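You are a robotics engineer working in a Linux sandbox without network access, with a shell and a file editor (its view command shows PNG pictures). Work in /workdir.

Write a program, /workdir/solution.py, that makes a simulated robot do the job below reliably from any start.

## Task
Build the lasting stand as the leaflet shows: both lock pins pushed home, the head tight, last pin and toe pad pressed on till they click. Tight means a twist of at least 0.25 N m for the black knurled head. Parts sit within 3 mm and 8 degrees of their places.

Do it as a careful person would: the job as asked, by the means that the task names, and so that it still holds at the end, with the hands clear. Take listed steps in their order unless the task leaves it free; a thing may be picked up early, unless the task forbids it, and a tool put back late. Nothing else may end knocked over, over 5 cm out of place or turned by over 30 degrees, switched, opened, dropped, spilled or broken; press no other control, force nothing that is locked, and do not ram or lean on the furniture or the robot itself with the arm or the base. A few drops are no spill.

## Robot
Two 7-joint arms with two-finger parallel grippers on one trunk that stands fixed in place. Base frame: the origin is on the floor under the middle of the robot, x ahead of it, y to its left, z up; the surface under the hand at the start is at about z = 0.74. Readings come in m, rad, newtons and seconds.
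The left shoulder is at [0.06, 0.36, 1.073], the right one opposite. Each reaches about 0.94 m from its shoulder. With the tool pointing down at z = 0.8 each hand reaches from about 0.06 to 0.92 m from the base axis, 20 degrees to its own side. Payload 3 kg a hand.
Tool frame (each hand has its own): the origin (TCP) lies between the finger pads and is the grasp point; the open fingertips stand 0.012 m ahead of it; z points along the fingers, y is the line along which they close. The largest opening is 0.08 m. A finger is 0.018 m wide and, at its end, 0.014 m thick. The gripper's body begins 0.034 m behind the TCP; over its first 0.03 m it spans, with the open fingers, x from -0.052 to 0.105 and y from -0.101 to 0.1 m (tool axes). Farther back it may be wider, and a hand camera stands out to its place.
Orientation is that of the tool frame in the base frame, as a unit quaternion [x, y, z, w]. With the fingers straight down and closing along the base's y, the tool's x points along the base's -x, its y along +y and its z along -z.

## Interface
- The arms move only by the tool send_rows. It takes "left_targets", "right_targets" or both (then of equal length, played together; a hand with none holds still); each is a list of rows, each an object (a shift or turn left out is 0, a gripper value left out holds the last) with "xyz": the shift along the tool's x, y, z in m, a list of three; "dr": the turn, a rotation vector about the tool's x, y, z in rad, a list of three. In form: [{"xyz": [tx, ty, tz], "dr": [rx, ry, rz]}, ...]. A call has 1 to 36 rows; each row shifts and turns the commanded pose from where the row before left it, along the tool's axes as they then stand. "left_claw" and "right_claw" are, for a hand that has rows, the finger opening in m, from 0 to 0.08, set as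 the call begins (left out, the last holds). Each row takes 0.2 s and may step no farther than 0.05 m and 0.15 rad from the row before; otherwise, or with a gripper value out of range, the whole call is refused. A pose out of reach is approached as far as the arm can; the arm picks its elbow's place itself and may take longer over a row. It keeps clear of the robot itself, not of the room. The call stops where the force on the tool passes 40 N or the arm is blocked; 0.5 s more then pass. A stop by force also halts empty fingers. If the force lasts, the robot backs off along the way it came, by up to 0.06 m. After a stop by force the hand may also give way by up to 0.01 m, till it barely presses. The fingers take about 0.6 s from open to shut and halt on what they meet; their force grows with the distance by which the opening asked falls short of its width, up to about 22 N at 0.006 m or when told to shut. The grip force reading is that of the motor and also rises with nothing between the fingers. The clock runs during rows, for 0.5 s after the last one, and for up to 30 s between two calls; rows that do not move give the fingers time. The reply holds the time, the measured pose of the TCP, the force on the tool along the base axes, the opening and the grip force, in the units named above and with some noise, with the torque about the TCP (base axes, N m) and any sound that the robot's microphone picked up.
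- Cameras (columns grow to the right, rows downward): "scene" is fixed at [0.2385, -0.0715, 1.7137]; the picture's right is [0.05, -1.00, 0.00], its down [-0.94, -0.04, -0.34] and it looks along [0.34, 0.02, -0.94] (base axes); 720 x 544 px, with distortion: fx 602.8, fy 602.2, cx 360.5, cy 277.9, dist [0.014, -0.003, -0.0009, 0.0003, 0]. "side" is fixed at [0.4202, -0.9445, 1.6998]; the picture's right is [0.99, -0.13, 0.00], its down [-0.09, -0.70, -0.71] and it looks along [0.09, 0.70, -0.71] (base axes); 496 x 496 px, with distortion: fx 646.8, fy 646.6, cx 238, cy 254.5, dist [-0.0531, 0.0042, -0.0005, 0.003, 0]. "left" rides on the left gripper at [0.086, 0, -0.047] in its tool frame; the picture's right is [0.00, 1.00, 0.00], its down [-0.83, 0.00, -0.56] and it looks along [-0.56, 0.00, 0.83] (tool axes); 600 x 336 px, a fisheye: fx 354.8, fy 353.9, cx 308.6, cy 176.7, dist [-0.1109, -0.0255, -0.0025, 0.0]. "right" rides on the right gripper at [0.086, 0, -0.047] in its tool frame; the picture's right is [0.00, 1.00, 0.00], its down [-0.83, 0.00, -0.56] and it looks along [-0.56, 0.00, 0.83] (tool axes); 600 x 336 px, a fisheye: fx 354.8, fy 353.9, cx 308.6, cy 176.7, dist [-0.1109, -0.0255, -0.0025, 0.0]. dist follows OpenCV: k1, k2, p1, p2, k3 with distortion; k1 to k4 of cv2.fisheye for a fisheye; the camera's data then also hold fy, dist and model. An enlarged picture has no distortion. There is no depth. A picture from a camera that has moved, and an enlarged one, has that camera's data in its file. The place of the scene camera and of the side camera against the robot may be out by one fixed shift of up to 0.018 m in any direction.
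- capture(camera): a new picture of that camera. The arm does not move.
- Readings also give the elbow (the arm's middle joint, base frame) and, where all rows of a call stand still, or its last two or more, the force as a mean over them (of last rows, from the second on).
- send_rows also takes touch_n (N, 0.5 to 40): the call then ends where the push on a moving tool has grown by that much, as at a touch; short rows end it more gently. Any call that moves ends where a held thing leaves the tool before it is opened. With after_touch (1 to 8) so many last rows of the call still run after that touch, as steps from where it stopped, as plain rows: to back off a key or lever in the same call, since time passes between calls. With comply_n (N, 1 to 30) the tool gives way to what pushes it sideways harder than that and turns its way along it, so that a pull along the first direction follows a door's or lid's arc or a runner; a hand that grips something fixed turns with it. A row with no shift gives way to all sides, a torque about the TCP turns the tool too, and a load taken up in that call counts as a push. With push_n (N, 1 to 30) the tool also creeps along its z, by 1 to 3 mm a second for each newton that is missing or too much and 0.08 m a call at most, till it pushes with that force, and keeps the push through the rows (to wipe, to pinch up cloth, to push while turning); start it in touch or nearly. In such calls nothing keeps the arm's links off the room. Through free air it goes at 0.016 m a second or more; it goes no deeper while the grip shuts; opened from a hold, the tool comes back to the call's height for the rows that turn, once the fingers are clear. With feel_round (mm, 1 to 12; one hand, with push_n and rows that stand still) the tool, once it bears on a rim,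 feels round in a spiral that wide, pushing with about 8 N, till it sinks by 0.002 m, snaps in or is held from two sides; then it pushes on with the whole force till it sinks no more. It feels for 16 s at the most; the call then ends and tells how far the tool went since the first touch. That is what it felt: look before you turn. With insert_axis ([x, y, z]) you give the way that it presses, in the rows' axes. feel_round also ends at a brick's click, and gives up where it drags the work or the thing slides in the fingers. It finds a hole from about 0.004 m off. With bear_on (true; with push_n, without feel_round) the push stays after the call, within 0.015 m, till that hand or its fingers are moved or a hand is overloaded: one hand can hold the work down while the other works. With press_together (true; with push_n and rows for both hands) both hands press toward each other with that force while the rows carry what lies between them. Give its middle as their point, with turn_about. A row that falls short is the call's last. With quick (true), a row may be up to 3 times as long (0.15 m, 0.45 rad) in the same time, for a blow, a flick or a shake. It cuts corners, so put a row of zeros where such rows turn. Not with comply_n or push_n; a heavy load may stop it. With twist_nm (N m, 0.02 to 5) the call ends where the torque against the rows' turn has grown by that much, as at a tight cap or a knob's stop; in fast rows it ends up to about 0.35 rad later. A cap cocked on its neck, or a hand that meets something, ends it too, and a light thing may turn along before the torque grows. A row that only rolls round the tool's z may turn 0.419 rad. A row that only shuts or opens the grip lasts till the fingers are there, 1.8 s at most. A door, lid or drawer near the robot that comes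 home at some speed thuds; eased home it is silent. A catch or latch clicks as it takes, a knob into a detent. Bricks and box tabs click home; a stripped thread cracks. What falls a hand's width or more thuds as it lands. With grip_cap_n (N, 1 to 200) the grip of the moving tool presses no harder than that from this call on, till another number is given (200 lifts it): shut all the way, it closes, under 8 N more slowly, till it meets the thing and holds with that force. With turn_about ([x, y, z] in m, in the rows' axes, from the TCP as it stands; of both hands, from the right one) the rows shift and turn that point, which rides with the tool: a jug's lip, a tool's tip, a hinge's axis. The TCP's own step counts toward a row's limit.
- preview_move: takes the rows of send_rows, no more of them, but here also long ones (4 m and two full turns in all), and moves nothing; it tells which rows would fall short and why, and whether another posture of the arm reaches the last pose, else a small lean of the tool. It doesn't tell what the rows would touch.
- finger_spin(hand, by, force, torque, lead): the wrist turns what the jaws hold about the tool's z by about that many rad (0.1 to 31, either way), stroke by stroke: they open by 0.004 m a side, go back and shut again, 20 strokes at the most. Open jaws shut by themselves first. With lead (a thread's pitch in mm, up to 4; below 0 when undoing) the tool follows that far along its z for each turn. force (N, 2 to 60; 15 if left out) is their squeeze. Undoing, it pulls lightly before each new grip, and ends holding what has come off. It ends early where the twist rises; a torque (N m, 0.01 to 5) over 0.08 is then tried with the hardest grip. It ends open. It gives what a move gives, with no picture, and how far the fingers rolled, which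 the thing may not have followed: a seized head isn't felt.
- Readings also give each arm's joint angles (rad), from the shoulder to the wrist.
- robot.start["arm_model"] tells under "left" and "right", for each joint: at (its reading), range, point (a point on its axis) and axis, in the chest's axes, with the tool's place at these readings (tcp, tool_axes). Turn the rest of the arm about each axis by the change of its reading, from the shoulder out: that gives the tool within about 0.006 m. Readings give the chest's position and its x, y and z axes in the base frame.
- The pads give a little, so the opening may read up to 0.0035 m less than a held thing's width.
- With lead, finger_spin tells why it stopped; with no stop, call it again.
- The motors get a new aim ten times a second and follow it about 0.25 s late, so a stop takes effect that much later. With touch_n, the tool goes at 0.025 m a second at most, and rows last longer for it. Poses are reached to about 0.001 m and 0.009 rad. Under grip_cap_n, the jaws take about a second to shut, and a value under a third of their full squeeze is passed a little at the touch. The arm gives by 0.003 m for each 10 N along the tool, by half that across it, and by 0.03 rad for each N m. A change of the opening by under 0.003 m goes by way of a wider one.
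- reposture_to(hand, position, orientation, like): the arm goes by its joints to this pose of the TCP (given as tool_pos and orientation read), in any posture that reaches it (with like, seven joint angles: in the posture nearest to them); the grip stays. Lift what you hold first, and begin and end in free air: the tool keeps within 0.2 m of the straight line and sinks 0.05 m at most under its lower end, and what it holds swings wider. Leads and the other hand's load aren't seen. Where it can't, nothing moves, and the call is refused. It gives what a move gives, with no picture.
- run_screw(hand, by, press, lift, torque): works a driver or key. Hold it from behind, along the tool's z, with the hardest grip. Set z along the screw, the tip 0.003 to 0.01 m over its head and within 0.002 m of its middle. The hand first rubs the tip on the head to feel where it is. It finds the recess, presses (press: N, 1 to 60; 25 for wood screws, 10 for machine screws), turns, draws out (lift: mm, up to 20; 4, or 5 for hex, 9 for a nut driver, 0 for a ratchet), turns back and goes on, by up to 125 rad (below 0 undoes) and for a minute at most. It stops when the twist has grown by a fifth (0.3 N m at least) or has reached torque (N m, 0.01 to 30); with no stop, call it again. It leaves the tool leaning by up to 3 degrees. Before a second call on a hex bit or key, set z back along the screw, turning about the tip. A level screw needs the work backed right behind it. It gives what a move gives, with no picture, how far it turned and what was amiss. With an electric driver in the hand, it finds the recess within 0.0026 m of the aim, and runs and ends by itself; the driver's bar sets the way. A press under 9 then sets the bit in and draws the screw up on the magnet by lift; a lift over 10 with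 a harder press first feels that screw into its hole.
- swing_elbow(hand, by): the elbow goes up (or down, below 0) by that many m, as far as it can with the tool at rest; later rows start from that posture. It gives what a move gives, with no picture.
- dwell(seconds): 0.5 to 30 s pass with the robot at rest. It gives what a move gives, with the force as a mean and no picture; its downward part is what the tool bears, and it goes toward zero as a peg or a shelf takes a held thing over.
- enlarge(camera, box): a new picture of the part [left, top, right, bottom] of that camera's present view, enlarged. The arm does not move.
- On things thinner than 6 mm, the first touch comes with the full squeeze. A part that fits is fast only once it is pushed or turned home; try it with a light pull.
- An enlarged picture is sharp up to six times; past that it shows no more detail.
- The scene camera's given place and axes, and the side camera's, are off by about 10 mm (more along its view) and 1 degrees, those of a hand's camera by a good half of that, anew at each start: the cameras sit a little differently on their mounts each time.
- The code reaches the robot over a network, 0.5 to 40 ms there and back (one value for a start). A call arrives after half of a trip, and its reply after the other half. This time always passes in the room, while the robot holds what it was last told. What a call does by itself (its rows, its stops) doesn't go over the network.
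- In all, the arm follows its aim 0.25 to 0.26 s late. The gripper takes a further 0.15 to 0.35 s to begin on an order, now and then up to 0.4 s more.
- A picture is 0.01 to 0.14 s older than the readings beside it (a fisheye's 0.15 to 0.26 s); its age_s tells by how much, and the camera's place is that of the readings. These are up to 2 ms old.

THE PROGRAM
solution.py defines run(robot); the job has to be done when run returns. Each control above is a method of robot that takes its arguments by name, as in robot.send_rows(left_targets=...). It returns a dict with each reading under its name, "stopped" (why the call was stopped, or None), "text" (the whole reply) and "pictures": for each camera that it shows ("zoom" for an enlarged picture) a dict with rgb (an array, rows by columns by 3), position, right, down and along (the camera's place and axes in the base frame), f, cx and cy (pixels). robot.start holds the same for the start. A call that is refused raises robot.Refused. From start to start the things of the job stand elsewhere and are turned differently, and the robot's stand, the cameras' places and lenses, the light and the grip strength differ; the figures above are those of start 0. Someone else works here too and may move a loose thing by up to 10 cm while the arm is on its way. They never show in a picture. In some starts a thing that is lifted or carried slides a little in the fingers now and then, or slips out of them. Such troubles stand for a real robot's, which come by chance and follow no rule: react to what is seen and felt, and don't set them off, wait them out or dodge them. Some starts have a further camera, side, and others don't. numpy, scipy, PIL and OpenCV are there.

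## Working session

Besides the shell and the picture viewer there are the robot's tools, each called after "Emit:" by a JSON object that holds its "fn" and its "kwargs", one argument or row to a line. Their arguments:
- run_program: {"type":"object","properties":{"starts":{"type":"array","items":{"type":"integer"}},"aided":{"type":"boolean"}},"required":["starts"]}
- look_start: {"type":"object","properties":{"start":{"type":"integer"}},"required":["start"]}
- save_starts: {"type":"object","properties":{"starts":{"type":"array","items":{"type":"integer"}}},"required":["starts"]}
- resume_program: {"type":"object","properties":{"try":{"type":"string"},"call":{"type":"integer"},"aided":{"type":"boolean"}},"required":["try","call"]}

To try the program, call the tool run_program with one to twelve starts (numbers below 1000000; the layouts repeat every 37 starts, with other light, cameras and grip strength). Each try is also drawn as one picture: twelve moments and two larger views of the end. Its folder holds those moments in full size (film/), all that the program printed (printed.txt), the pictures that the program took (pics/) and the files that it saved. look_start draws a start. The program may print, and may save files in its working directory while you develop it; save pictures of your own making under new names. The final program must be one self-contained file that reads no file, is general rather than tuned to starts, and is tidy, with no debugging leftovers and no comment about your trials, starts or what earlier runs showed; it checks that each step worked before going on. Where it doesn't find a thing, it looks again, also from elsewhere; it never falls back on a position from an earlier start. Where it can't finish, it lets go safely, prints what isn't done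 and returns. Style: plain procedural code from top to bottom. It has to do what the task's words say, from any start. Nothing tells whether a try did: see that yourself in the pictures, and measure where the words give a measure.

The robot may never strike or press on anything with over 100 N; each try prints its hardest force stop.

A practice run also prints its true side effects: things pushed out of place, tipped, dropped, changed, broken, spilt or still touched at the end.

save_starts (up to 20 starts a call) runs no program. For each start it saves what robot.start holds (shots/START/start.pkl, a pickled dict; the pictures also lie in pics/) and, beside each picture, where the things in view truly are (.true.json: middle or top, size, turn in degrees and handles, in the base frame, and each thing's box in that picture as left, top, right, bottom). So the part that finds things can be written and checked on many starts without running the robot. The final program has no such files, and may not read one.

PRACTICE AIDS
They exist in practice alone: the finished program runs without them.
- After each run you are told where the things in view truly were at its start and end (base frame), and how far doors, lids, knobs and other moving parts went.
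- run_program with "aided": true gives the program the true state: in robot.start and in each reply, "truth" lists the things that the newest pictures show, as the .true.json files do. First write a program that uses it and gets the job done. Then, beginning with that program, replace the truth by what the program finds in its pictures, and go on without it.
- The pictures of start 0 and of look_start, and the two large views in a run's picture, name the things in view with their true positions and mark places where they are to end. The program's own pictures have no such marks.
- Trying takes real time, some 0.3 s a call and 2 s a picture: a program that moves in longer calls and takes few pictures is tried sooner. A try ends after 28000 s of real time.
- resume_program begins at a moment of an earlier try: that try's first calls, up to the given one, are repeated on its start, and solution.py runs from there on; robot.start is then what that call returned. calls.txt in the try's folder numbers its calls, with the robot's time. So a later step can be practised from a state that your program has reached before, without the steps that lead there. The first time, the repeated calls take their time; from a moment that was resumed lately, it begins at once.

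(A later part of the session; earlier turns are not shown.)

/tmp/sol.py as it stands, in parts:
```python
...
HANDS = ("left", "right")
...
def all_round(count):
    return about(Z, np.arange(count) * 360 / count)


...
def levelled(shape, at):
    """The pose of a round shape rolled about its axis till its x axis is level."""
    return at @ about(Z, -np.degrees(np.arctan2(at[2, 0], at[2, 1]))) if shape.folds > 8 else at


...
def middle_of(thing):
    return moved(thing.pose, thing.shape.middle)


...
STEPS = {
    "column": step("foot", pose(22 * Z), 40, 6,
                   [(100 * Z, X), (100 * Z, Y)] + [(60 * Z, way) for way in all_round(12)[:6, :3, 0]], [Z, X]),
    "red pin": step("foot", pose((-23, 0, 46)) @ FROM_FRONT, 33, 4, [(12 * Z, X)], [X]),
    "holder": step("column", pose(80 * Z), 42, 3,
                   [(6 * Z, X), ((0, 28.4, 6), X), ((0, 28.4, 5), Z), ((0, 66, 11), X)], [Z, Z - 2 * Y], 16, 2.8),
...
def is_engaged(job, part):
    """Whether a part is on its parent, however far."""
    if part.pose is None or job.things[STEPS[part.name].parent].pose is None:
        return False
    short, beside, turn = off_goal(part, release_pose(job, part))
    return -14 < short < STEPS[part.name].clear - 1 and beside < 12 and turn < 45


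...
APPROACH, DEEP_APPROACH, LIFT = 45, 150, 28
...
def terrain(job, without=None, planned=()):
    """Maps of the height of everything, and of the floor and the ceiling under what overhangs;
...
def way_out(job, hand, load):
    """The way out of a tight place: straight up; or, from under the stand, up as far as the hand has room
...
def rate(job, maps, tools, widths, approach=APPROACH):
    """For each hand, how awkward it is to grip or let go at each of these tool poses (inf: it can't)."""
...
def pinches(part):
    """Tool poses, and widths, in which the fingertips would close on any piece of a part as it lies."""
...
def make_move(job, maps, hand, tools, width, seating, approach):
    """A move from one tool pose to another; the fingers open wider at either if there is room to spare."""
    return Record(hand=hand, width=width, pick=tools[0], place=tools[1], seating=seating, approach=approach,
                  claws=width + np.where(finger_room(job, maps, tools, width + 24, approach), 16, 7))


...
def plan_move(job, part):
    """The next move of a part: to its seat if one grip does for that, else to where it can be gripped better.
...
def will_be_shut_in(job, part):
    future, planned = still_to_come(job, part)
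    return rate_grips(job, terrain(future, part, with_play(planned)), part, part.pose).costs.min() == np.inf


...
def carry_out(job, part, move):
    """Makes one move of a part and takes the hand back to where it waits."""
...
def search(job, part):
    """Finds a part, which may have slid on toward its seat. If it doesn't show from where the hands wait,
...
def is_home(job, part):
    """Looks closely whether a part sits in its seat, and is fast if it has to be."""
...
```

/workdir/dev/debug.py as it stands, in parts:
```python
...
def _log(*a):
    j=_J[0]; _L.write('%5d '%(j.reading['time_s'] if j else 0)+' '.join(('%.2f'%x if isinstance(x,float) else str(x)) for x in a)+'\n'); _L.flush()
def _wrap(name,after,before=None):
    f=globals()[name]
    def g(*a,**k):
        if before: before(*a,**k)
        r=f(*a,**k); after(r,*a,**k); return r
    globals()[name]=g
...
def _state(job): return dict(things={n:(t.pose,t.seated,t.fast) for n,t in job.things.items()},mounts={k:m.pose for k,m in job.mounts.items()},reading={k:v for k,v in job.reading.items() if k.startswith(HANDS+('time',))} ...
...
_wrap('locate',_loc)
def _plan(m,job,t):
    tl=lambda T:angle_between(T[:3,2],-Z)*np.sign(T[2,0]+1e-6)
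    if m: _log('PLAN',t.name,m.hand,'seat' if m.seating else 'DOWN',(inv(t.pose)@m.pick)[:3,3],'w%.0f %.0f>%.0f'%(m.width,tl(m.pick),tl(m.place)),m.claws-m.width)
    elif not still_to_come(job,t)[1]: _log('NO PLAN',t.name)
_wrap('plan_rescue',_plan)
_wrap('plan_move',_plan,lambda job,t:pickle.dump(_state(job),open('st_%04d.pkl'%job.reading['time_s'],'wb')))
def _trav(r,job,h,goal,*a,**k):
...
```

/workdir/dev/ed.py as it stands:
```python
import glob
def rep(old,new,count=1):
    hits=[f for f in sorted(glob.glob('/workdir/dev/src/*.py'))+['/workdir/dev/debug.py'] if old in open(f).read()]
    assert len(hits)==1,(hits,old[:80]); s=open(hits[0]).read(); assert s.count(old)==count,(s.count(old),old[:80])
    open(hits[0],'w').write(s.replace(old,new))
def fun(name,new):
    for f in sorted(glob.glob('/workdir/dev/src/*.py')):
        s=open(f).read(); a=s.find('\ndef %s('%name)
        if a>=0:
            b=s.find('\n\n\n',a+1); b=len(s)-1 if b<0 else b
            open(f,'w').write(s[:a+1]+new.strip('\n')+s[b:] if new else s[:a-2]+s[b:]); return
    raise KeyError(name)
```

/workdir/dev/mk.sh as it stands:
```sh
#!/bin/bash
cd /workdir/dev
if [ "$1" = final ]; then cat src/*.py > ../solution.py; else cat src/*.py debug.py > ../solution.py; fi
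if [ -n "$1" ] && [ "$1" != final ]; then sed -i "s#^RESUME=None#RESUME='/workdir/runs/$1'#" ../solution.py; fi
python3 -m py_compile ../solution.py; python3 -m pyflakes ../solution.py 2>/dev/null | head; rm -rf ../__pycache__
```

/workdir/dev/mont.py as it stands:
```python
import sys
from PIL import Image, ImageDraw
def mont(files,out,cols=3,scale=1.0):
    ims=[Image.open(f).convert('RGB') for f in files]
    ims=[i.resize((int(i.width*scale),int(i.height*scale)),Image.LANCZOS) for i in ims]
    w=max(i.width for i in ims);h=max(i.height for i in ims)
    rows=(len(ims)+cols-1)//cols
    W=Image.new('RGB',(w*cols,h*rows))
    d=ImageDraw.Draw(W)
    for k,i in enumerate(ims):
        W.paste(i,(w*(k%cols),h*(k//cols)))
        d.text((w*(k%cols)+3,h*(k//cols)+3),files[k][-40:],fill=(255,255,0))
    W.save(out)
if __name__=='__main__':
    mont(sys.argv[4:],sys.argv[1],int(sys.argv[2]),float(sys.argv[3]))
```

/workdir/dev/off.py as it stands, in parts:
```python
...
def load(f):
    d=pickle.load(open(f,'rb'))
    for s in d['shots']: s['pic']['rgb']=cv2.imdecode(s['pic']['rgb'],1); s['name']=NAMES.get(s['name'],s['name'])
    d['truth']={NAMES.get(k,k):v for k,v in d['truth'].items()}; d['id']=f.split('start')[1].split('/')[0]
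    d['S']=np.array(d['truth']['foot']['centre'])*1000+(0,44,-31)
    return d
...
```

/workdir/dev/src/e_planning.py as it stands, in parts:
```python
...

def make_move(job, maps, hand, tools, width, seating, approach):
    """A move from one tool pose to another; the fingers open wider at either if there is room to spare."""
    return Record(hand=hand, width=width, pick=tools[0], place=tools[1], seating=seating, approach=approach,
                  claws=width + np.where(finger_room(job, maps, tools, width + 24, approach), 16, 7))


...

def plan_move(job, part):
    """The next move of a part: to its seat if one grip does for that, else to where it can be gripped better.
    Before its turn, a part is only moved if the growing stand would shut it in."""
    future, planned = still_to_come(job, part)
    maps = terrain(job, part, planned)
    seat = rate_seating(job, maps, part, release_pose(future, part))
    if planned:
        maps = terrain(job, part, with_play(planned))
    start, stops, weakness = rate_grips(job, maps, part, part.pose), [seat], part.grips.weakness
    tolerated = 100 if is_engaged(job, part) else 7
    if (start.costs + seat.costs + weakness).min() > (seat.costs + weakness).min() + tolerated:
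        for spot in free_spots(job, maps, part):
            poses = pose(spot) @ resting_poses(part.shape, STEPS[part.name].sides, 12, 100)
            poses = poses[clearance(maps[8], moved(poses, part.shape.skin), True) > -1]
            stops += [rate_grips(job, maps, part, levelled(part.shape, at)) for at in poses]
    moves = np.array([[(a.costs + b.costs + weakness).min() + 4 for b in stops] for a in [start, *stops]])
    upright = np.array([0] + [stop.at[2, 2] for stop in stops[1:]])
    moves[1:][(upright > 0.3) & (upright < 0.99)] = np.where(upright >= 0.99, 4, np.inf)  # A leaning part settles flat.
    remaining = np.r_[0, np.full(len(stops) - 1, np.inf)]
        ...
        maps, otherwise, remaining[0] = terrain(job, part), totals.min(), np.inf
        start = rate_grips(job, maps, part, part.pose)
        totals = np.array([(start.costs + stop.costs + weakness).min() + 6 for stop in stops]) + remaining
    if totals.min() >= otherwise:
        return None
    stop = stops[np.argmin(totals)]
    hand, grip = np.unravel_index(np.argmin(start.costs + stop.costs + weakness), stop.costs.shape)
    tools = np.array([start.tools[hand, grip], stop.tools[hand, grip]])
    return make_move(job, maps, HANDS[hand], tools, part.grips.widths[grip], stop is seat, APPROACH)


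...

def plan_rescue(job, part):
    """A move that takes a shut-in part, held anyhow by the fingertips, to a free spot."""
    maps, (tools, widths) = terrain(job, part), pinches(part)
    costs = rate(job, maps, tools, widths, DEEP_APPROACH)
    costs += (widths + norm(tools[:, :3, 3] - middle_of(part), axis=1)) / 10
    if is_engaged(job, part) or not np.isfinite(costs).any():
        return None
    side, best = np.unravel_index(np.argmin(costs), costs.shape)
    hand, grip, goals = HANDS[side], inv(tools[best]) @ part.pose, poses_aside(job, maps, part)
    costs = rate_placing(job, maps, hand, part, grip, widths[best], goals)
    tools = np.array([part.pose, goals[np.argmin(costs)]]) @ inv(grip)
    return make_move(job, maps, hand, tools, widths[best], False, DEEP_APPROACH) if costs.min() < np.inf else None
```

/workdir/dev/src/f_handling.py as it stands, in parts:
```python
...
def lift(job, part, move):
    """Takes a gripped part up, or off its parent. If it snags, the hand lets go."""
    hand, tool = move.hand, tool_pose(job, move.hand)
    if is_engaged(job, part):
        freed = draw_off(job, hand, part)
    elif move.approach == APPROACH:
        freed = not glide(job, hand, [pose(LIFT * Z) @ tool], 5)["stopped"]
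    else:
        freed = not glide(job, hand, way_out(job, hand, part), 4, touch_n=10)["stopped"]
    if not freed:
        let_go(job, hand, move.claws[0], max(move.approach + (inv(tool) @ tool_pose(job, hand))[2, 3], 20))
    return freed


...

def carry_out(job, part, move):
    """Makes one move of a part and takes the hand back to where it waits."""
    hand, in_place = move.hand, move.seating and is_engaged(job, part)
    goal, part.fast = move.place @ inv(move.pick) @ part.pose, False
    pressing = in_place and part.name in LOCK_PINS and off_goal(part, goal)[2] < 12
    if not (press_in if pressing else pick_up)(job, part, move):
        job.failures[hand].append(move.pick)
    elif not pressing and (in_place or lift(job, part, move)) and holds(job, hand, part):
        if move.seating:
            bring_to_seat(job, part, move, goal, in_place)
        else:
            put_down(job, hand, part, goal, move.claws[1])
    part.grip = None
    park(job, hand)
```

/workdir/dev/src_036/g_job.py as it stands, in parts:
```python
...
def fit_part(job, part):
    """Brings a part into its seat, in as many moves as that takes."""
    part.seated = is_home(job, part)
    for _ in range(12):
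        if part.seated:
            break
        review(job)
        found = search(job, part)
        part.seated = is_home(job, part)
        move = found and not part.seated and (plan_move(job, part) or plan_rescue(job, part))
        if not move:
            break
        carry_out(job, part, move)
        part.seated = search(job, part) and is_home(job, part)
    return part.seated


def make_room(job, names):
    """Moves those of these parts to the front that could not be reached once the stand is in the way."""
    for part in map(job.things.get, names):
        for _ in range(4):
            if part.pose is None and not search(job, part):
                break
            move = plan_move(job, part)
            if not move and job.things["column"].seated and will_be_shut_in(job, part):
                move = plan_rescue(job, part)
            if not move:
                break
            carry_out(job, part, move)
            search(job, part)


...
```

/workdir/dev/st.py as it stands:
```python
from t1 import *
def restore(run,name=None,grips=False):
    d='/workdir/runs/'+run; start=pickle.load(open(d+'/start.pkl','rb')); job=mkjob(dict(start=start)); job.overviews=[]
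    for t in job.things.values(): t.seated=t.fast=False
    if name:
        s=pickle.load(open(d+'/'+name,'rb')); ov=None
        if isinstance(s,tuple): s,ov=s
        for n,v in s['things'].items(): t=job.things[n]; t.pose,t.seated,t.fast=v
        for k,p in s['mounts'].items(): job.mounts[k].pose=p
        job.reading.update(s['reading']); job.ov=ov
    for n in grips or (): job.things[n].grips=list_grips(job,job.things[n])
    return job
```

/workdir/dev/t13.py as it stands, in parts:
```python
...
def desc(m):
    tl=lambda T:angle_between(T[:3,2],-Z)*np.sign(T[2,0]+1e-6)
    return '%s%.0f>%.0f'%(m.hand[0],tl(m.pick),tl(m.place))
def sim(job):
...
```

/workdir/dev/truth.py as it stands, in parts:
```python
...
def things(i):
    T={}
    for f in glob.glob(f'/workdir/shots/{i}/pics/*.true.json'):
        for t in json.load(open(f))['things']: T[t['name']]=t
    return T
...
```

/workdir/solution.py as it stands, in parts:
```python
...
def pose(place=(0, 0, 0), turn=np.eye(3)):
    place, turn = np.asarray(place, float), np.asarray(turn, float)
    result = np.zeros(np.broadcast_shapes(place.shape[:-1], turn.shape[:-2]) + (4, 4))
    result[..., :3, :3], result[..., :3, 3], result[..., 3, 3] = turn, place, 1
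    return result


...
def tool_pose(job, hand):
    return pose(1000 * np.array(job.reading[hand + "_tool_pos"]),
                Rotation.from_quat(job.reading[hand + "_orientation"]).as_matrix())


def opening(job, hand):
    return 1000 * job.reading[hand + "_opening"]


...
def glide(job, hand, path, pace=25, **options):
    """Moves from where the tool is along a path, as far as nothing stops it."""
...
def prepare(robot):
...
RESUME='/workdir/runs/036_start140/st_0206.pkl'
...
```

View /workdir/runs/037_start140/film.png

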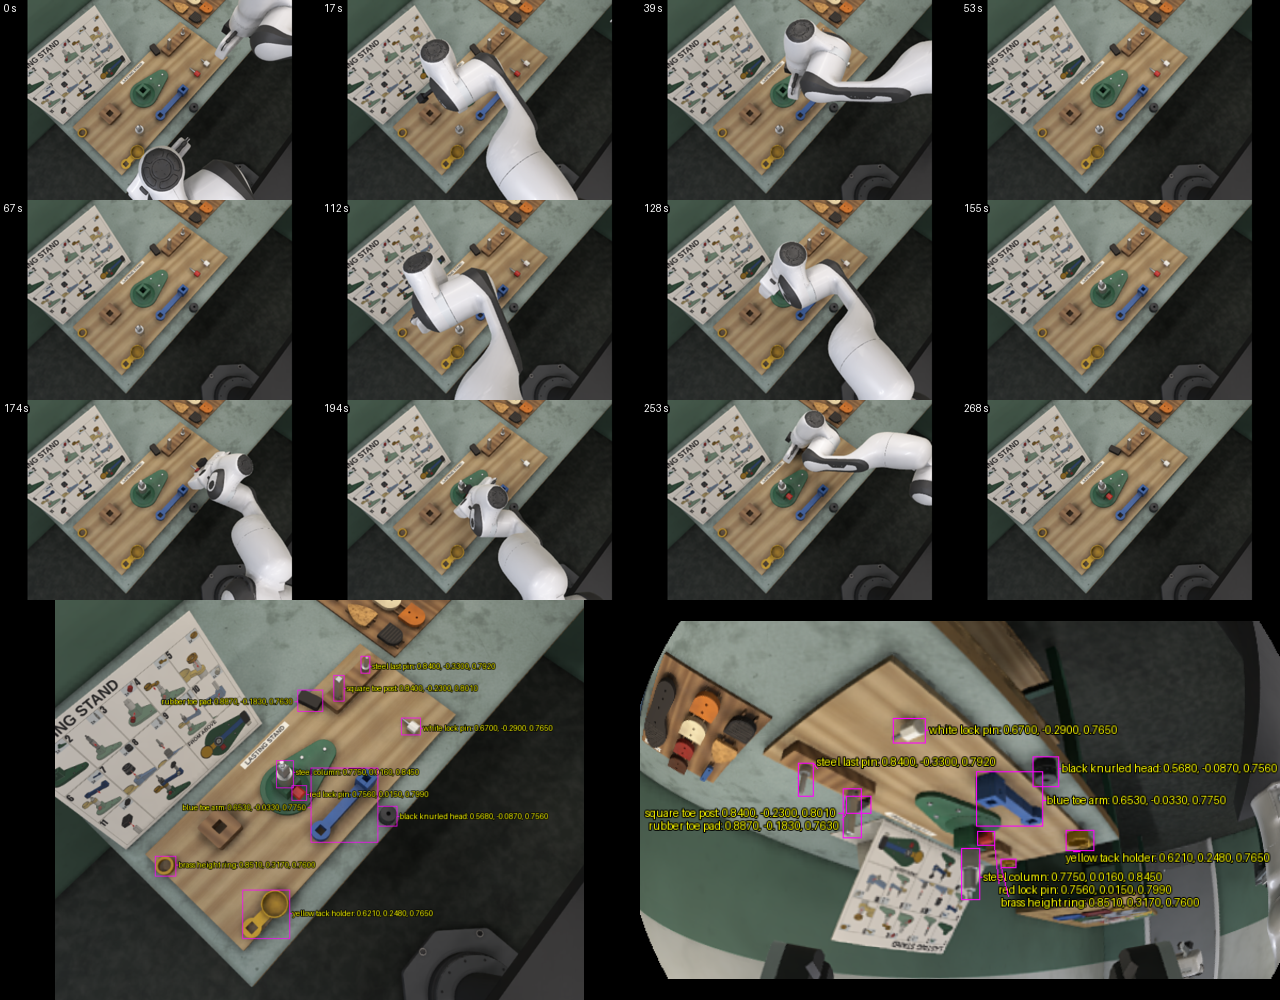

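```bash
cd /workdir/dev; ./mk.sh 036_start140/st_0206.pkl; cat >> ../solution.py <<'EOF'
def _go(robot):
    now=dict(robot.start); robot.start.update(pickle.load(open(os.path.dirname(RESUME)+'/start.pkl','rb'))); job=prepare(robot); job.reading.update(now)
    f=lambda:print(tool_pose(job,'right')[:3,3],job.reading['right_wrist_force'],job.reading['right_ft_torque'],opening(job,'right'))
    f(); 
    for c in ('left','right'): cv2.imwrite('z_%s.jpg'%c,robot.capture(camera=c)['pictures'][c]['rgb'][...,::-1])
    T=tool_pose(job,'right')
    for k in range(1,11):
        r=glide(job,'right',[pose(3*k*Z)@T],3,touch_n=15); f(); r['stopped'] and print(r['text'][:400])
EOF
```

```text
(no output)
```

Emit:
{"fn": "resume_program", "kwargs": {
  "try": "037_start140",
  "call": 157
}}

```text
start 140: the program ran to its end; ended at 272 s after 12 calls; force stops 0; side effects: jack pad is still touched; picture: runs/038_start140/film.png
truly, at the start (base frame, m): steel column middle [0.666, 0.15, 0.823], turned -102.0 degrees; red lock pin middle [0.675, -0.22, 0.765], turned -90.0 degrees; yellow tack holder middle [0.621, 0.248, 0.765], turned 87.0 degrees; brass height ring middle [0.851, 0.317, 0.76], turned -19.0 degrees; blue toe arm middle [0.653, -0.033, 0.775], turned -90.0 degrees; square toe post middle [0.84, -0.23, 0.801], turned -90.0 degrees; white lock pin middle [0.67, -0.29, 0.765], turned -90.0 degrees; black knurled head middle [0.568, -0.087, 0.756], turned -1.0 degrees; steel last pin middle [0.84, -0.33, 0.792], turned -90.0 degrees; rubber toe pad middle [0.889, -0.185, 0.763], turned 77.0 degrees; stand kit board middle [0.755, -0.03, 0.759], turned -90.0 degrees; black heel top piece middle [0.858, -0.457, 0.759], turned 0.0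 degrees; green cast foot middle [0.775, -0.029, 0.785], turned -90.0 degrees; orange heel lift middle [0.853, -0.538, 0.758], turned 0.0 degrees
truly, at the end (base frame, m): steel column middle [0.775, 0.016, 0.845], turned 90.0 degrees; red lock pin middle [0.756, 0.015, 0.799], turned -89.0 degrees; yellow tack holder middle [0.621, 0.248, 0.765], turned 87.0 degrees; brass height ring middle [0.851, 0.317, 0.76], turned -19.0 degrees; blue toe arm middle [0.653, -0.033, 0.775], turned -90.0 degrees; square toe post middle [0.84, -0.23, 0.801], turned -90.0 degrees; white lock pin middle [0.67, -0.29, 0.765], turned -90.0 degrees; black knurled head middle [0.568, -0.087, 0.756], turned -1.0 degrees; steel last pin middle [0.84, -0.33, 0.792], turned -90.0 degrees; rubber toe pad middle [0.885, -0.182, 0.793], turned 104.0 degrees; stand kit board middle [0.755, -0.03, 0.759], turned -90.0 degrees; green cast foot middle [0.775, -0.029, 0.785], turned -90.0 degrees; black heel top piece middle [0.858, -0.457, 0.759], turned 0.0 degrees; left-foot cork filler middle [0.964, -0.456, 0.757], turned 0.0 degrees; blue shank middle [1.075, -0.457, 0.757], turned 0.0 degrees; stand leaflet middle [1.038, 0.14, 0.873], turned -91.0 degrees
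[ 892.4 -181.4  771.6] [-1.4, 7.3, 1.2] [0.02, 0.02, -0.27] 30.0
[ 893.8 -182.2  771.9] [7.6, 7.2, -1.2] [0.09, -0.15, -0.06] 28.9
[ 893.4 -181.4  776.9] [7.4, 7.7, -5.4] [0.15, -0.2, -0.09] 28.9
[ 893.  -181.2  779.5] [9.8, 7.4, -7.0] [0.18, -0.26, -0.03] 28.9
[ 892.4 -181.2  784.8] [7.3, 6.9, -4.9] [0.18, -0.23, -0.03] 28.9
[ 892.1 -181.5  786.3] [7.6, 7.2, -4.9] [0.21, -0.26, -0.08] 28.9
[ 892.1 -181.2  790.7] [7.8, 6.5, -4.2] [0.17, -0.28, 0.0] 28.9
[ 891.8 -181.5  792.1] [6.7, 6.8, -4.9] [0.22, -0.28, -0.08] 28.9
[ 892.7 -184.9  797.5] [1.0, 0.5, -0.5] [-0.03, 0.01, -0.03] 28.9
[ 892.2 -181.7  798.3] [-0.4, 0.5, 0.2] [-0.01, -0.01, -0.03] 28.9
[ 891.6 -180.6  802.5] [0.0, -0.6, 0.0] [0.01, 0.01, -0.01] 28.9
```

```bash
cd /workdir/runs/038_start140; cat printed.txt
```

```text
[ 892.4 -181.4  771.6] [-1.4, 7.3, 1.2] [0.02, 0.02, -0.27] 30.0
[ 893.8 -182.2  771.9] [7.6, 7.2, -1.2] [0.09, -0.15, -0.06] 28.9
[ 893.4 -181.4  776.9] [7.4, 7.7, -5.4] [0.15, -0.2, -0.09] 28.9
[ 893.  -181.2  779.5] [9.8, 7.4, -7.0] [0.18, -0.26, -0.03] 28.9
[ 892.4 -181.2  784.8] [7.3, 6.9, -4.9] [0.18, -0.23, -0.03] 28.9
[ 892.1 -181.5  786.3] [7.6, 7.2, -4.9] [0.21, -0.26, -0.08] 28.9
[ 892.1 -181.2  790.7] [7.8, 6.5, -4.2] [0.17, -0.28, 0.0] 28.9
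[ 891.8 -181.5  792.1] [6.7, 6.8, -4.9] [0.22, -0.28, -0.08] 28.9
[ 892.7 -184.9  797.5] [1.0, 0.5, -0.5] [-0.03, 0.01, -0.03] 28.9
[ 892.2 -181.7  798.3] [-0.4, 0.5, 0.2] [-0.01, -0.01, -0.03] 28.9
[ 891.6 -180.6  802.5] [0.0, -0.6, 0.0] [0.01, 0.01, -0.01] 28.9
```

```bash
cd /workdir/dev; export OMP_NUM_THREADS=1 OPENBLAS_NUM_THREADS=1; cat off.py | head -20; python3 - <<'EOF'
from st import *
np.set_printoptions(precision=1,suppress=True,linewidth=200)
for r,s in (('037_start140','st_0267.pkl'),('036_start140','st_0206.pkl'),('036_start140','st_0267.pkl'),('036_start140','st_0352.pkl')):
    job=restore('036_start140',None,['pad']); S=pickle.load(open('/workdir/runs/%s/%s'%(r,s),'rb'))
    for n,v in S['things'].items(): t=job.things[n]; t.pose,t.seated,t.fast=v
    job.reading.update(S['reading'])
    p=job.things['pad']; print(r,s,will_be_shut_in(job,p), plan_move(job,p) is None)
    maps,(tools,widths)=terrain(job,p),pinches(p)
    c=rate(job,maps,tools,widths,DEEP_APPROACH); print(' pinches',np.isfinite(c).sum(1), widths[np.isfinite(c).any(0)])
    tools=((p.pose@all_round(2))[:,None]@p.grips.tools).reshape(-1,4,4); widths=np.tile(p.grips.widths,2)
    c=rate(job,maps,tools,widths,DEEP_APPROACH); print(' proper',np.isfinite(c).sum(1), widths[np.isfinite(c).any(0)])
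    post=job.things['post']; P=post.pose; post.pose=None
    m=plan_move(job,p); print(' without post',m and (m.hand,m.width)); post.pose=P
EOF
cat t13.py
```

```text
import glob,pickle,sys,time,types,os
import numpy as np,cv2
np.set_printoptions(precision=2,suppress=True,linewidth=170)
def build():
    return ''.join(open(f).read() for f in sorted(glob.glob('/workdir/dev/src/*.py')))
open('/tmp/sol%d'%os.getpid(),'w').write(build()); os.rename('/tmp/sol%d'%os.getpid(),'/tmp/sol.py'); sys.dont_write_bytecode=True; sys.path.insert(0,'/tmp')
import sol
from sol import *
from e0 import sheet
NAMES={'steel column':'column','red lock pin':'red pin','yellow tack holder':'holder','brass height ring':'ring','blue toe arm':'arm','black knurled head':'head','steel last pin':'last pin','square toe post':'post','white lock pin':'white pin','rubber toe pad':'pad','green cast foot':'foot','stand leaflet':'leaflet'}
SETS=sorted(glob.glob('/workdir/runs/*/data.pkl'))
def load(f):
    d=pickle.load(open(f,'rb'))
    for s in d['shots']: s['pic']['rgb']=cv2.imdecode(s['pic']['rgb'],1); s['name']=NAMES.get(s['name'],s['name'])
    d['truth']={NAMES.get(k,k):v for k,v in d['truth'].items()}; d['id']=f.split('start')[1].split('/')[0]
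    d['S']=np.array(d['truth']['foot']['centre'])*1000+(0,44,-31)
    return d
def view_of(job,s):
    job.reading.update(s['reading']); old=job.robot.enlarge; job.robot.enlarge=lambda **k:dict(pictures=dict(zoom=s['pic']))
    v=look(job,[s['cam']],s['p'].astype(float),s['rad']); job.robot.enlarge=old
037_start140 st_0267.pkl True True
 pinches [0 0] []
 proper [0 0] []
 without post ('right', np.float64(30.000000000000007))
036_start140 st_0206.pkl True True
 pinches [0 5] [44.3 51.  44.3 42.1 37.4]
 proper [0 0] []
 without post ('right', np.float64(30.0))
036_start140 st_0267.pkl True True
 pinches [0 1] [35.7]
 proper [0 0] []
 without post ('right', np.float64(30.000000000000007))
036_start140 st_0352.pkl True True
 pinches [0 0] []
 proper [0 5] [30. 30. 30. 30. 30.]
 without post ('right', np.float64(30.000000000000007))
from st import *
import glob,os
G={}
def desc(m):
    tl=lambda T:angle_between(T[:3,2],-Z)*np.sign(T[2,0]+1e-6)
    return '%s%.0f>%.0f'%(m.hand[0],tl(m.pick),tl(m.place))
def sim(job):
    o=[]; te=0
    for n in STEPS:
        t=job.things[n]
        if n not in G: G[n]=list_grips(job,t)
        t.grips=G[n]
    for k,name in enumerate(STEPS):
        t0=time.time()
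        if name in BULKY:
            for n in list(STEPS)[k+1:]:
                t=job.things[n]
                for _ in range(4):
                    m=plan_move(job,t); r=''
                    if not m and job.things['column'].seated and will_be_shut_in(job,t): m=plan_rescue(job,t); r='RESCUE'
                    if not m:
                        if r: o.append('NORESCUE '+n)
                        break
                    o.append('EARLY%s %s %s'%(r,n,desc(m))); t.pose=levelled(t.shape,m.place@inv(m.pick)@t.pose)
        te+=time.time()-t0
        t=job.things[name]; c=0
        for c in range(5):
            t.pose=levelled(t.shape,t.pose); m=plan_move(job,t)
            if m is None: o.append('NONE '+name); break
            t.pose=m.place@inv(m.pick)@t.pose
            if m.seating: break
        o.append(name[:2]+'+'*c); t.pose=seat_of(job,t); t.seated=True
    return ' '.join(o)+' early %.0fs'%te
if __name__=='__main__':
  for d in sorted(glob.glob('/workdir/runs/034_*'))[int(sys.argv[1])::2]:
    f=sorted(glob.glob(d+'/st_*'))[0]
    print(os.path.basename(d),sim(restore(os.path.basename(d),os.path.basename(f))),flush=True)
```

```bash
cd /workdir/dev; cat > e2.py <<'EOF'
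from ed import *
rep('''def make_move(job, maps, hand, tools, width, seating, approach):
    """A move from one tool pose to another; the fingers open wider at either if there is room to spare."""
    return Record(hand=hand, width=width, pick=tools[0], place=tools[1], seating=seating, approach=approach,
''','''def make_move(job, maps, part, hand, tools, width, seating, approach):
    """A move from one tool pose to another; the fingers open wider at either if there is room to spare."""
    return Record(part=part, hand=hand, width=width, pick=tools[0], place=tools[1], seating=seating, approach=approach,
''')
rep('''def plan_move(job, part):
    """The next move of a part: to its seat if one grip does for that, else to where it can be gripped better.
    Before its turn, a part is only moved if the growing stand would shut it in."""''','''def plan_move(job, part, in_the_way=False):
    """The next move of a part: to its seat if one grip does for that, else to where it can be gripped better.
    Before its turn, a part is only moved if it is in the way, or if the growing stand would shut it in."""''')
rep("    if (start.costs + seat.costs + weakness).min() >","    if in_the_way or (start.costs + seat.costs + weakness).min() >")
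rep('''    if planned:
        maps, otherwise, remaining[0] = terrain(job, part), totals.min(), np.inf
''','''    if planned or in_the_way:
        maps, otherwise, remaining[0] = terrain(job, part), np.inf if in_the_way else totals.min(), np.inf
''')
rep("make_move(job, maps, HANDS[hand],","make_move(job, maps, part, HANDS[hand],")
rep('''def plan_rescue(job, part):
    """A move that takes a shut-in part, held anyhow by the fingertips, to a free spot."""''','''def plan_clearing(job, part):
    """A move that takes away a loose neighbour which keeps the hands from a part."""
    loose = [other for other in map(job.things.get, STEPS)
             if other is not part and other.pose is not None and not is_engaged(job, other)]
    for other in sorted(loose, key=lambda other: norm(middle_of(other) - middle_of(part)))[:2]:
        stood, other.pose = other.pose, None
        helps, other.pose = plan_move(job, part), stood
        move = helps and plan_move(job, other, True)
        if move and norm(move.place[:3, 3] - middle_of(part)) > 150:
            return move
    return None


def plan_rescue(job, part):
    """A move that takes a shut-in part, held anyhow by the fingertips, to a free spot."""''')
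rep('''    tools = np.array([part.pose, goals[np.argmin(costs)]]) @ inv(grip)
    return make_move(job, maps, hand, tools, widths[best], False, DEEP_APPROACH) if costs.min() < np.inf else None''',
'''    if costs.min() == np.inf:
        return None
    tools = np.array([part.pose, goals[np.argmin(costs)]]) @ inv(grip)
    return make_move(job, maps, part, hand, tools, widths[best], False, DEEP_APPROACH)''')
rep("way_out(job, hand, part), 4, touch_n=10)","way_out(job, hand, part), 4, touch_n=15)")
rep('''        found = search(job, part)
        part.seated = is_home(job, part)
        move = found and not part.seated and (plan_move(job, part) or plan_rescue(job, part))
        if not move:
            break
        carry_out(job, part, move)
        part.seated = search(job, part) and is_home(job, part)
''','''        found = search(job, part)
        part.seated = is_home(job, part)
        if part.seated or not found:
            break
        move = plan_move(job, part) or plan_clearing(job, part) or plan_rescue(job, part)
        if not move:
            break
        carry_out(job, move)
        part.seated = search(job, move.part) and is_home(job, part)
''')
rep('''        for _ in range(4):
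            if part.pose is None and not search(job, part):''','''        for _ in range(6):
            if part.pose is None and not search(job, part):''')
rep('''                move = plan_rescue(job, part)
            if not move:
                break
            carry_out(job, part, move)
            search(job, part)''','''                move = plan_clearing(job, part) or plan_rescue(job, part)
            if not move:
                break
            carry_out(job, move)
            search(job, move.part)''')
rep('''def carry_out(job, part, move):
    """Makes one move of a part and takes the hand back to where it waits."""
    hand, in_place = move.hand, move.seating and is_engaged(job, part)''','''def carry_out(job, move):
    """Makes one move of a part and takes the hand back to where it waits."""
    part, hand, in_place = move.part, move.hand, move.seating and is_engaged(job, move.part)''')
s=open('debug.py').read()
s=s.replace("def _plan(m,job,t):\n","def _plan(m,job,t,*a):\n    if m: t=m.part\n").replace("_wrap('plan_move',_plan,lambda job,t:pickle.dump(_state(job),open('st_%04d.pkl'%job.reading['time_s'],'wb')))","_wrap('plan_move',_plan,lambda job,t,*a:os.path.exists('st_%04d.pkl'%job.reading['time_s']) or pickle.dump(_state(job),open('st_%04d.pkl'%job.reading['time_s'],'wb')))\n_wrap('plan_clearing',lambda r,job,t:_log('  CLEARING',t.name,r and r.part.name))")
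open('debug.py','w').write(s)
s=open('t13.py').read()
s=s.replace("m=plan_rescue(job,t); r=","m=plan_clearing(job,t) or plan_rescue(job,t); r=").replace("o.append('EARLY%s %s %s'%(r,n,desc(m))); t.pose=levelled(t.shape,m.place@inv(m.pick)@t.pose)","u=m.part; o.append('EARLY%s %s %s'%(r,u.name,desc(m))); u.pose=levelled(u.shape,m.place@inv(m.pick)@u.pose)")
open('t13.py','w').write(s)
EOF
python3 e2.py; export OMP_NUM_THREADS=1 OPENBLAS_NUM_THREADS=1; python3 -c "
from t13 import *
print(sim(restore('036_start140','st_0048.pkl')))"; rm STOP_holder; ./mk.sh 036_start140/st_0206.pkl
```

```text
co re EARLYRESCUE post r-40>50 EARLY pad r-20>-20 ho ri ar+ he la po wh pa early 90s
```

Emit:
{"fn": "resume_program", "kwargs": {
  "try": "036_start140",
  "call": 151
}}

```text
start 140: the program ran to its end; ended at 1067 s after 543 calls; force stops 0; side effects: none; picture: runs/039_start140/film.png
truly, at the start (base frame, m): steel column middle [0.666, 0.15, 0.823], turned -102.0 degrees; red lock pin middle [0.675, -0.22, 0.765], turned -90.0 degrees; yellow tack holder middle [0.621, 0.248, 0.765], turned 87.0 degrees; brass height ring middle [0.851, 0.317, 0.76], turned -19.0 degrees; blue toe arm middle [0.653, -0.033, 0.775], turned -90.0 degrees; square toe post middle [0.84, -0.23, 0.801], turned -90.0 degrees; white lock pin middle [0.67, -0.29, 0.765], turned -90.0 degrees; black knurled head middle [0.568, -0.087, 0.756], turned -1.0 degrees; steel last pin middle [0.84, -0.33, 0.792], turned -90.0 degrees; rubber toe pad middle [0.889, -0.185, 0.763], turned 77.0 degrees; stand kit board middle [0.755, -0.03, 0.759], turned -90.0 degrees; black heel top piece middle [0.858, -0.457, 0.759], turned 0.0 degrees; green cast foot middle [0.775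, -0.029, 0.785], turned -90.0 degrees; orange heel lift middle [0.853, -0.538, 0.758], turned 0.0 degrees
truly, at the end (base frame, m): steel column middle [0.779, 0.02, 0.846], turned 88.0 degrees; red lock pin middle [0.76, 0.021, 0.799], turned -86.0 degrees; yellow tack holder middle [0.78, 0.056, 0.868], turned -92.0 degrees; brass height ring middle [0.779, 0.02, 0.872], turned -75.0 degrees; blue toe arm middle [0.777, -0.054, 0.898], turned -92.0 degrees; square toe post middle [0.773, -0.132, 0.928], turned -92.0 degrees; white lock pin middle [0.756, -0.131, 0.902], turned -92.0 degrees; black knurled head middle [0.779, 0.018, 0.916], turned -123.0 degrees; steel last pin middle [0.779, 0.017, 0.95], turned -27.0 degrees; rubber toe pad middle [0.774, -0.133, 0.977], turned 89.0 degrees
built
```

```bash
cd /workdir/dev; cat ../runs/039_start140/printed.txt; python3 lg.py 039_start140
```

```text
built
== 039_start140 
206 pad right DOWN [-0 3.8 17.2] w30 25>25:
206 post right DOWN [-9.6 -0 53.7] w14 -40>50:CLEARING pad post|78 off|r 3 |
274 pad right DOWN [0 3.1 17.5] w30 -20>-20:83 off|r 3 |
317 holder left [0 29.4 18] w24 -5>-5:travel False left [-1.5 1 -0.8] joints [-0 0.5 0.2 2.1 -0.4 0.6 2] dev [-0.3 0 0.3 -0 -0.3 0 0.2]|pick False 78 op 39.90 gf 00|
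335 holder left [-0 29.4 18] w24 -5>-5:89 84[71.8 2.2 1.1]|88 83[44.7 0.5 0.4]|l 3.00 |89 81[39.7 0.5 0.4]|l sank|88 85[0.2 1 0.6]|HOME holder [1.7 0.3 4.7] 89|R [1 0.9 2.3] 81|
391 ring left [1.4 0.8 14.9] w40 -9>-10:88 85[53.9 1.4 1.5]|87 84[27.4 0.4 0.3]|86 83[-1.3 0.4 0.1]|HOME ring [1.6 0.2 3.5] 88|R [1 0.9 2.3] 81|
437 arm right [0 -52.3 18.9] w22 30>30:80 77[54.7 2.7 0.9]|81 78[23.7 1 0.3]|r 2.00 |81 75[17.2 0.1 0.4]|r 2.33 |81 70[12.4 0.8 0.2]|r 2.67 |79 71[4.3 0.6 0.3]|r 3.00 |r 3.00 |79 76[1.1 0.7 0.3]|NOT HOME arm [1.8 7.1 3.8] 95|HOME arm [1.9 0.4 3.4] 95|NOT R [1 1.1 2.5] 21|NOT R [20.7 1.2 8.3] 84|
514 red pin left [-6.7 6.7 24.7] w22 -44>-35:l 4 |PRESS True|R [0.9 0.8 2.3] 82|
554 head left [0 0 19] w37 1>1:83 63[18.6 0.9 1.9]|83 65[9 1.1 0.2]|82 66[8.3 0.1 0.4]|l 4.00 |82 68[5.5 0.3 0.3]|l sank|83 70[-0.1 1.6 0.8]|finger l None op 55.6 18.15|finger l None op 55.5 15.53|finger l TIGHT op 55.7 4.49|HOME head [0.8 0.8 0.4] 86|R [1.2 0.7 2.2] 82|
788 last pin right [0 -1.6 38.8] w10 -15>-15:83 86[22.1 1.3 0.8]|82 85[11.4 0.7 0.2]|r 5.00 |80 85[6.5 0.1 0.3]|r 19 None snap|76 83[0 0 0.3]|HOME last pin [-0 0 0.4] 89|R [1.4 1.4 3.1] 81|
840 post right [-11.5 0 56] w14 50>-40:pick False 68 op 30.10 gf 10|
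865 post right [-9.6 -0 53.7] w14 50>-40:pick False 68 op 30.30 gf 00|
887 post right [-11.6 -0 85.8] w14 50>-40:92 94[49.4 0.8 2.9]|91 94[39.3 0.7 0.3]|r 5.00 |88 93[0.1 1 0.5]|HOME post [0.2 0.4 0.2] 87|R [1.4 1.4 3.3] 81|
940 white pin right [7.8 0 16.5] w22 30>30:85 93[35.7 1.4 0.7]|82 92[26.5 1.1 0.3]|83 92[25.8 0.4 0.3]|r 2.00 |68 89[2.8 0.9 1.1]|NOT W [2.6 1.1 3.7] 83|NOT W [2.7 1 3.6] 82|
989 white pin left [7.4 0 17.2] w22 39>35:l 2 |PRESS True|W [1 0.8 3.4] 83|R [1.4 1.2 3] 82|
1020 pad right [-0 2.3 17.7] w30 -15>-15:85 87[22 1.6 1.5]|85 89[10.4 0.7 0.4]|r 5.00 snap|82 87[0.1 0.2 0.4]|HOME pad [-0.5 0.1 0.7] 89|R [1.4 1.1 2.8] 82|W [1.1 1 3.5] 82|
```

```bash
cd /workdir/runs/039_start140; awk '($1+0>=437 && $1+0<=516) || ($1+0>=838 && $1+0<=915) || ($1+0>=260 && $1+0<=275)' log.txt | cut -c1-200; python3 ../../dev/mont.py /tmp/m.jpg 2 0.7 v_*pickpost.jpg; ls v_04[89]* v_05[01]*
```

```text
  270      repost r  None F [ 0.8  0.7 -0.4] op 30.1 
  274 locate post [ -90 -215    7] z[-1. -0.  0.] 0.76
  274 PLAN pad right DOWN [ 0.   3.1 17.5] w30 -20>-20 [16. 16.]
  437 locate ring [  0  -1 119] z[0. 0. 1.] 0.83
  437 HOME ring [1.6 0.2 3.5] 0.88 False real 260
  437 HOME red pin [1.  0.9 2.3] 0.81 False real 263
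  437 locate arm [-122  -49   21] z[ 0. -0.  1.] 0.83
  437 PLAN arm right seat [  0.  -52.3  18.9] w22 30>30 [16. 16.]
  468   pick True 0.78 op 22.10 gf 28.90
  473   held sh 0.80 0.77 slid [ 3.4 -0.3 -0.8] [-0.1  0.3  0. ] off [54.7  2.7  0.9] F [ 0.4  0.3 -2.1]
  480   held sh 0.81 0.78 slid [-0.1 -0.1 -0.1] [ 0. -0.  0.] off [23.7  1.   0.3] F [ 0.1  0.5 -3.1]
  483      send_r r 2.00 stopped in row 10 (right han F [-0.9 -0.6 -3.5] op 22.1 
  483   held sh 0.81 0.75 slid [0.1 0.  0. ] [-0.1  0.  -0.1] off [17.2  0.1  0.4] F [-0.9 -0.6 -3.5]
  488      send_r r 2.33 stopped in row 14 (right han F [ 1.  -0.1 -3.4] op 22.1 
  488   held sh 0.81 0.70 slid [ 0.   0.1 -0. ] [ 0.1  0.  -0.1] off [12.4  0.8  0.2] F [ 1.  -0.1 -3.4]
  491      send_r r 2.67 stopped in row 10 (right han F [ 0.7  0.5 -3.2] op 22.1 
  491   held sh 0.79 0.71 slid [0. 0. 0.] [-0.1  0.1  0.1] off [4.3 0.6 0.3] F [ 0.7  0.5 -3.2]
  496      send_r r 3.00 stopped in row 13 (right han F [-0.1  0.9 -3.1] op 22.1 
  501      send_r r 3.00 stopped in row 13 (right han F [-0.5 -0.9 -2.6] op 22.1 
  501   held sh 0.79 0.76 slid [ 0.  -0.1 -0. ] [ 0. -0. -0.] off [1.1 0.7 0.3] F [-0.5 -0.9 -2.6]
  514 locate arm [  2 -70 142] z[0.  0.1 1. ] 0.82
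  514 NOT HOME arm [1.8 7.1 3.8] 0.95 False real 366
  514 locate arm [  2 -70 142] z[0.  0.1 1. ] 0.82
  514 HOME arm [1.9 0.4 3.4] 0.95 False real 377
  514 NOT HOME red pin [1.  1.1 2.5] 0.21 False real 380
  514 locate red pin [-35   6  43] z[-0.8  0.6 -0.1] 0.69
  514 NOT HOME red pin [20.7  1.2  8.3] 0.84 False real 391
  514 PLAN red pin left seat [-6.7  6.7 24.7] w22 -44>-35 [16. 16.]
  840 locate last pin [  3   2 197] z[0. 0. 1.] 0.79
  840 HOME last pin [-0.   0.   0.4] 0.89 True real 705
  840 HOME red pin [1.4 1.4 3.1] 0.81 False real 708
  840 locate post [ -91 -215    7] z[-1. -0. -0.] 0.66
  840 PLAN post right seat [-11.5   0.   56. ] w14 50>-40 [16. 16.]
  857   pick False 0.68 op 30.10 gf 0.10
  865 locate post [ -90 -216    7] z[-1. -0.  0.] 0.71
  865 locate post [ -90 -216    7] z[-1. -0.  0.] 0.71
  865 PLAN post right seat [-9.6 -0.  53.7] w14 50>-40 [16. 16.]
  879   pick False 0.68 op 30.30 gf 0.00
  887 locate post [ -90 -216    7] z[-1.  -0.1  0. ] 0.66
  887 locate post [ -90 -216    7] z[-1. -0.  0.] 0.70
  887 PLAN post right seat [-11.6  -0.   85.8] w14 50>-40 [16. 16.]
  906   pick True 0.64 op 13.40 gf 28.60
  913   held sh 0.92 0.94 slid [-0.8 -0.6  1.6] [-2.2  1.  -1.2] off [49.4  0.8  2.9] F [-0.2  0.5 -2. ]
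v_0480_arm.jpg
v_0483_arm.jpg
v_0488_arm.jpg
v_0491_arm.jpg
v_0501_arm.jpg
v_0514_homearm.jpg
v_0514_homeredpin.jpg
```

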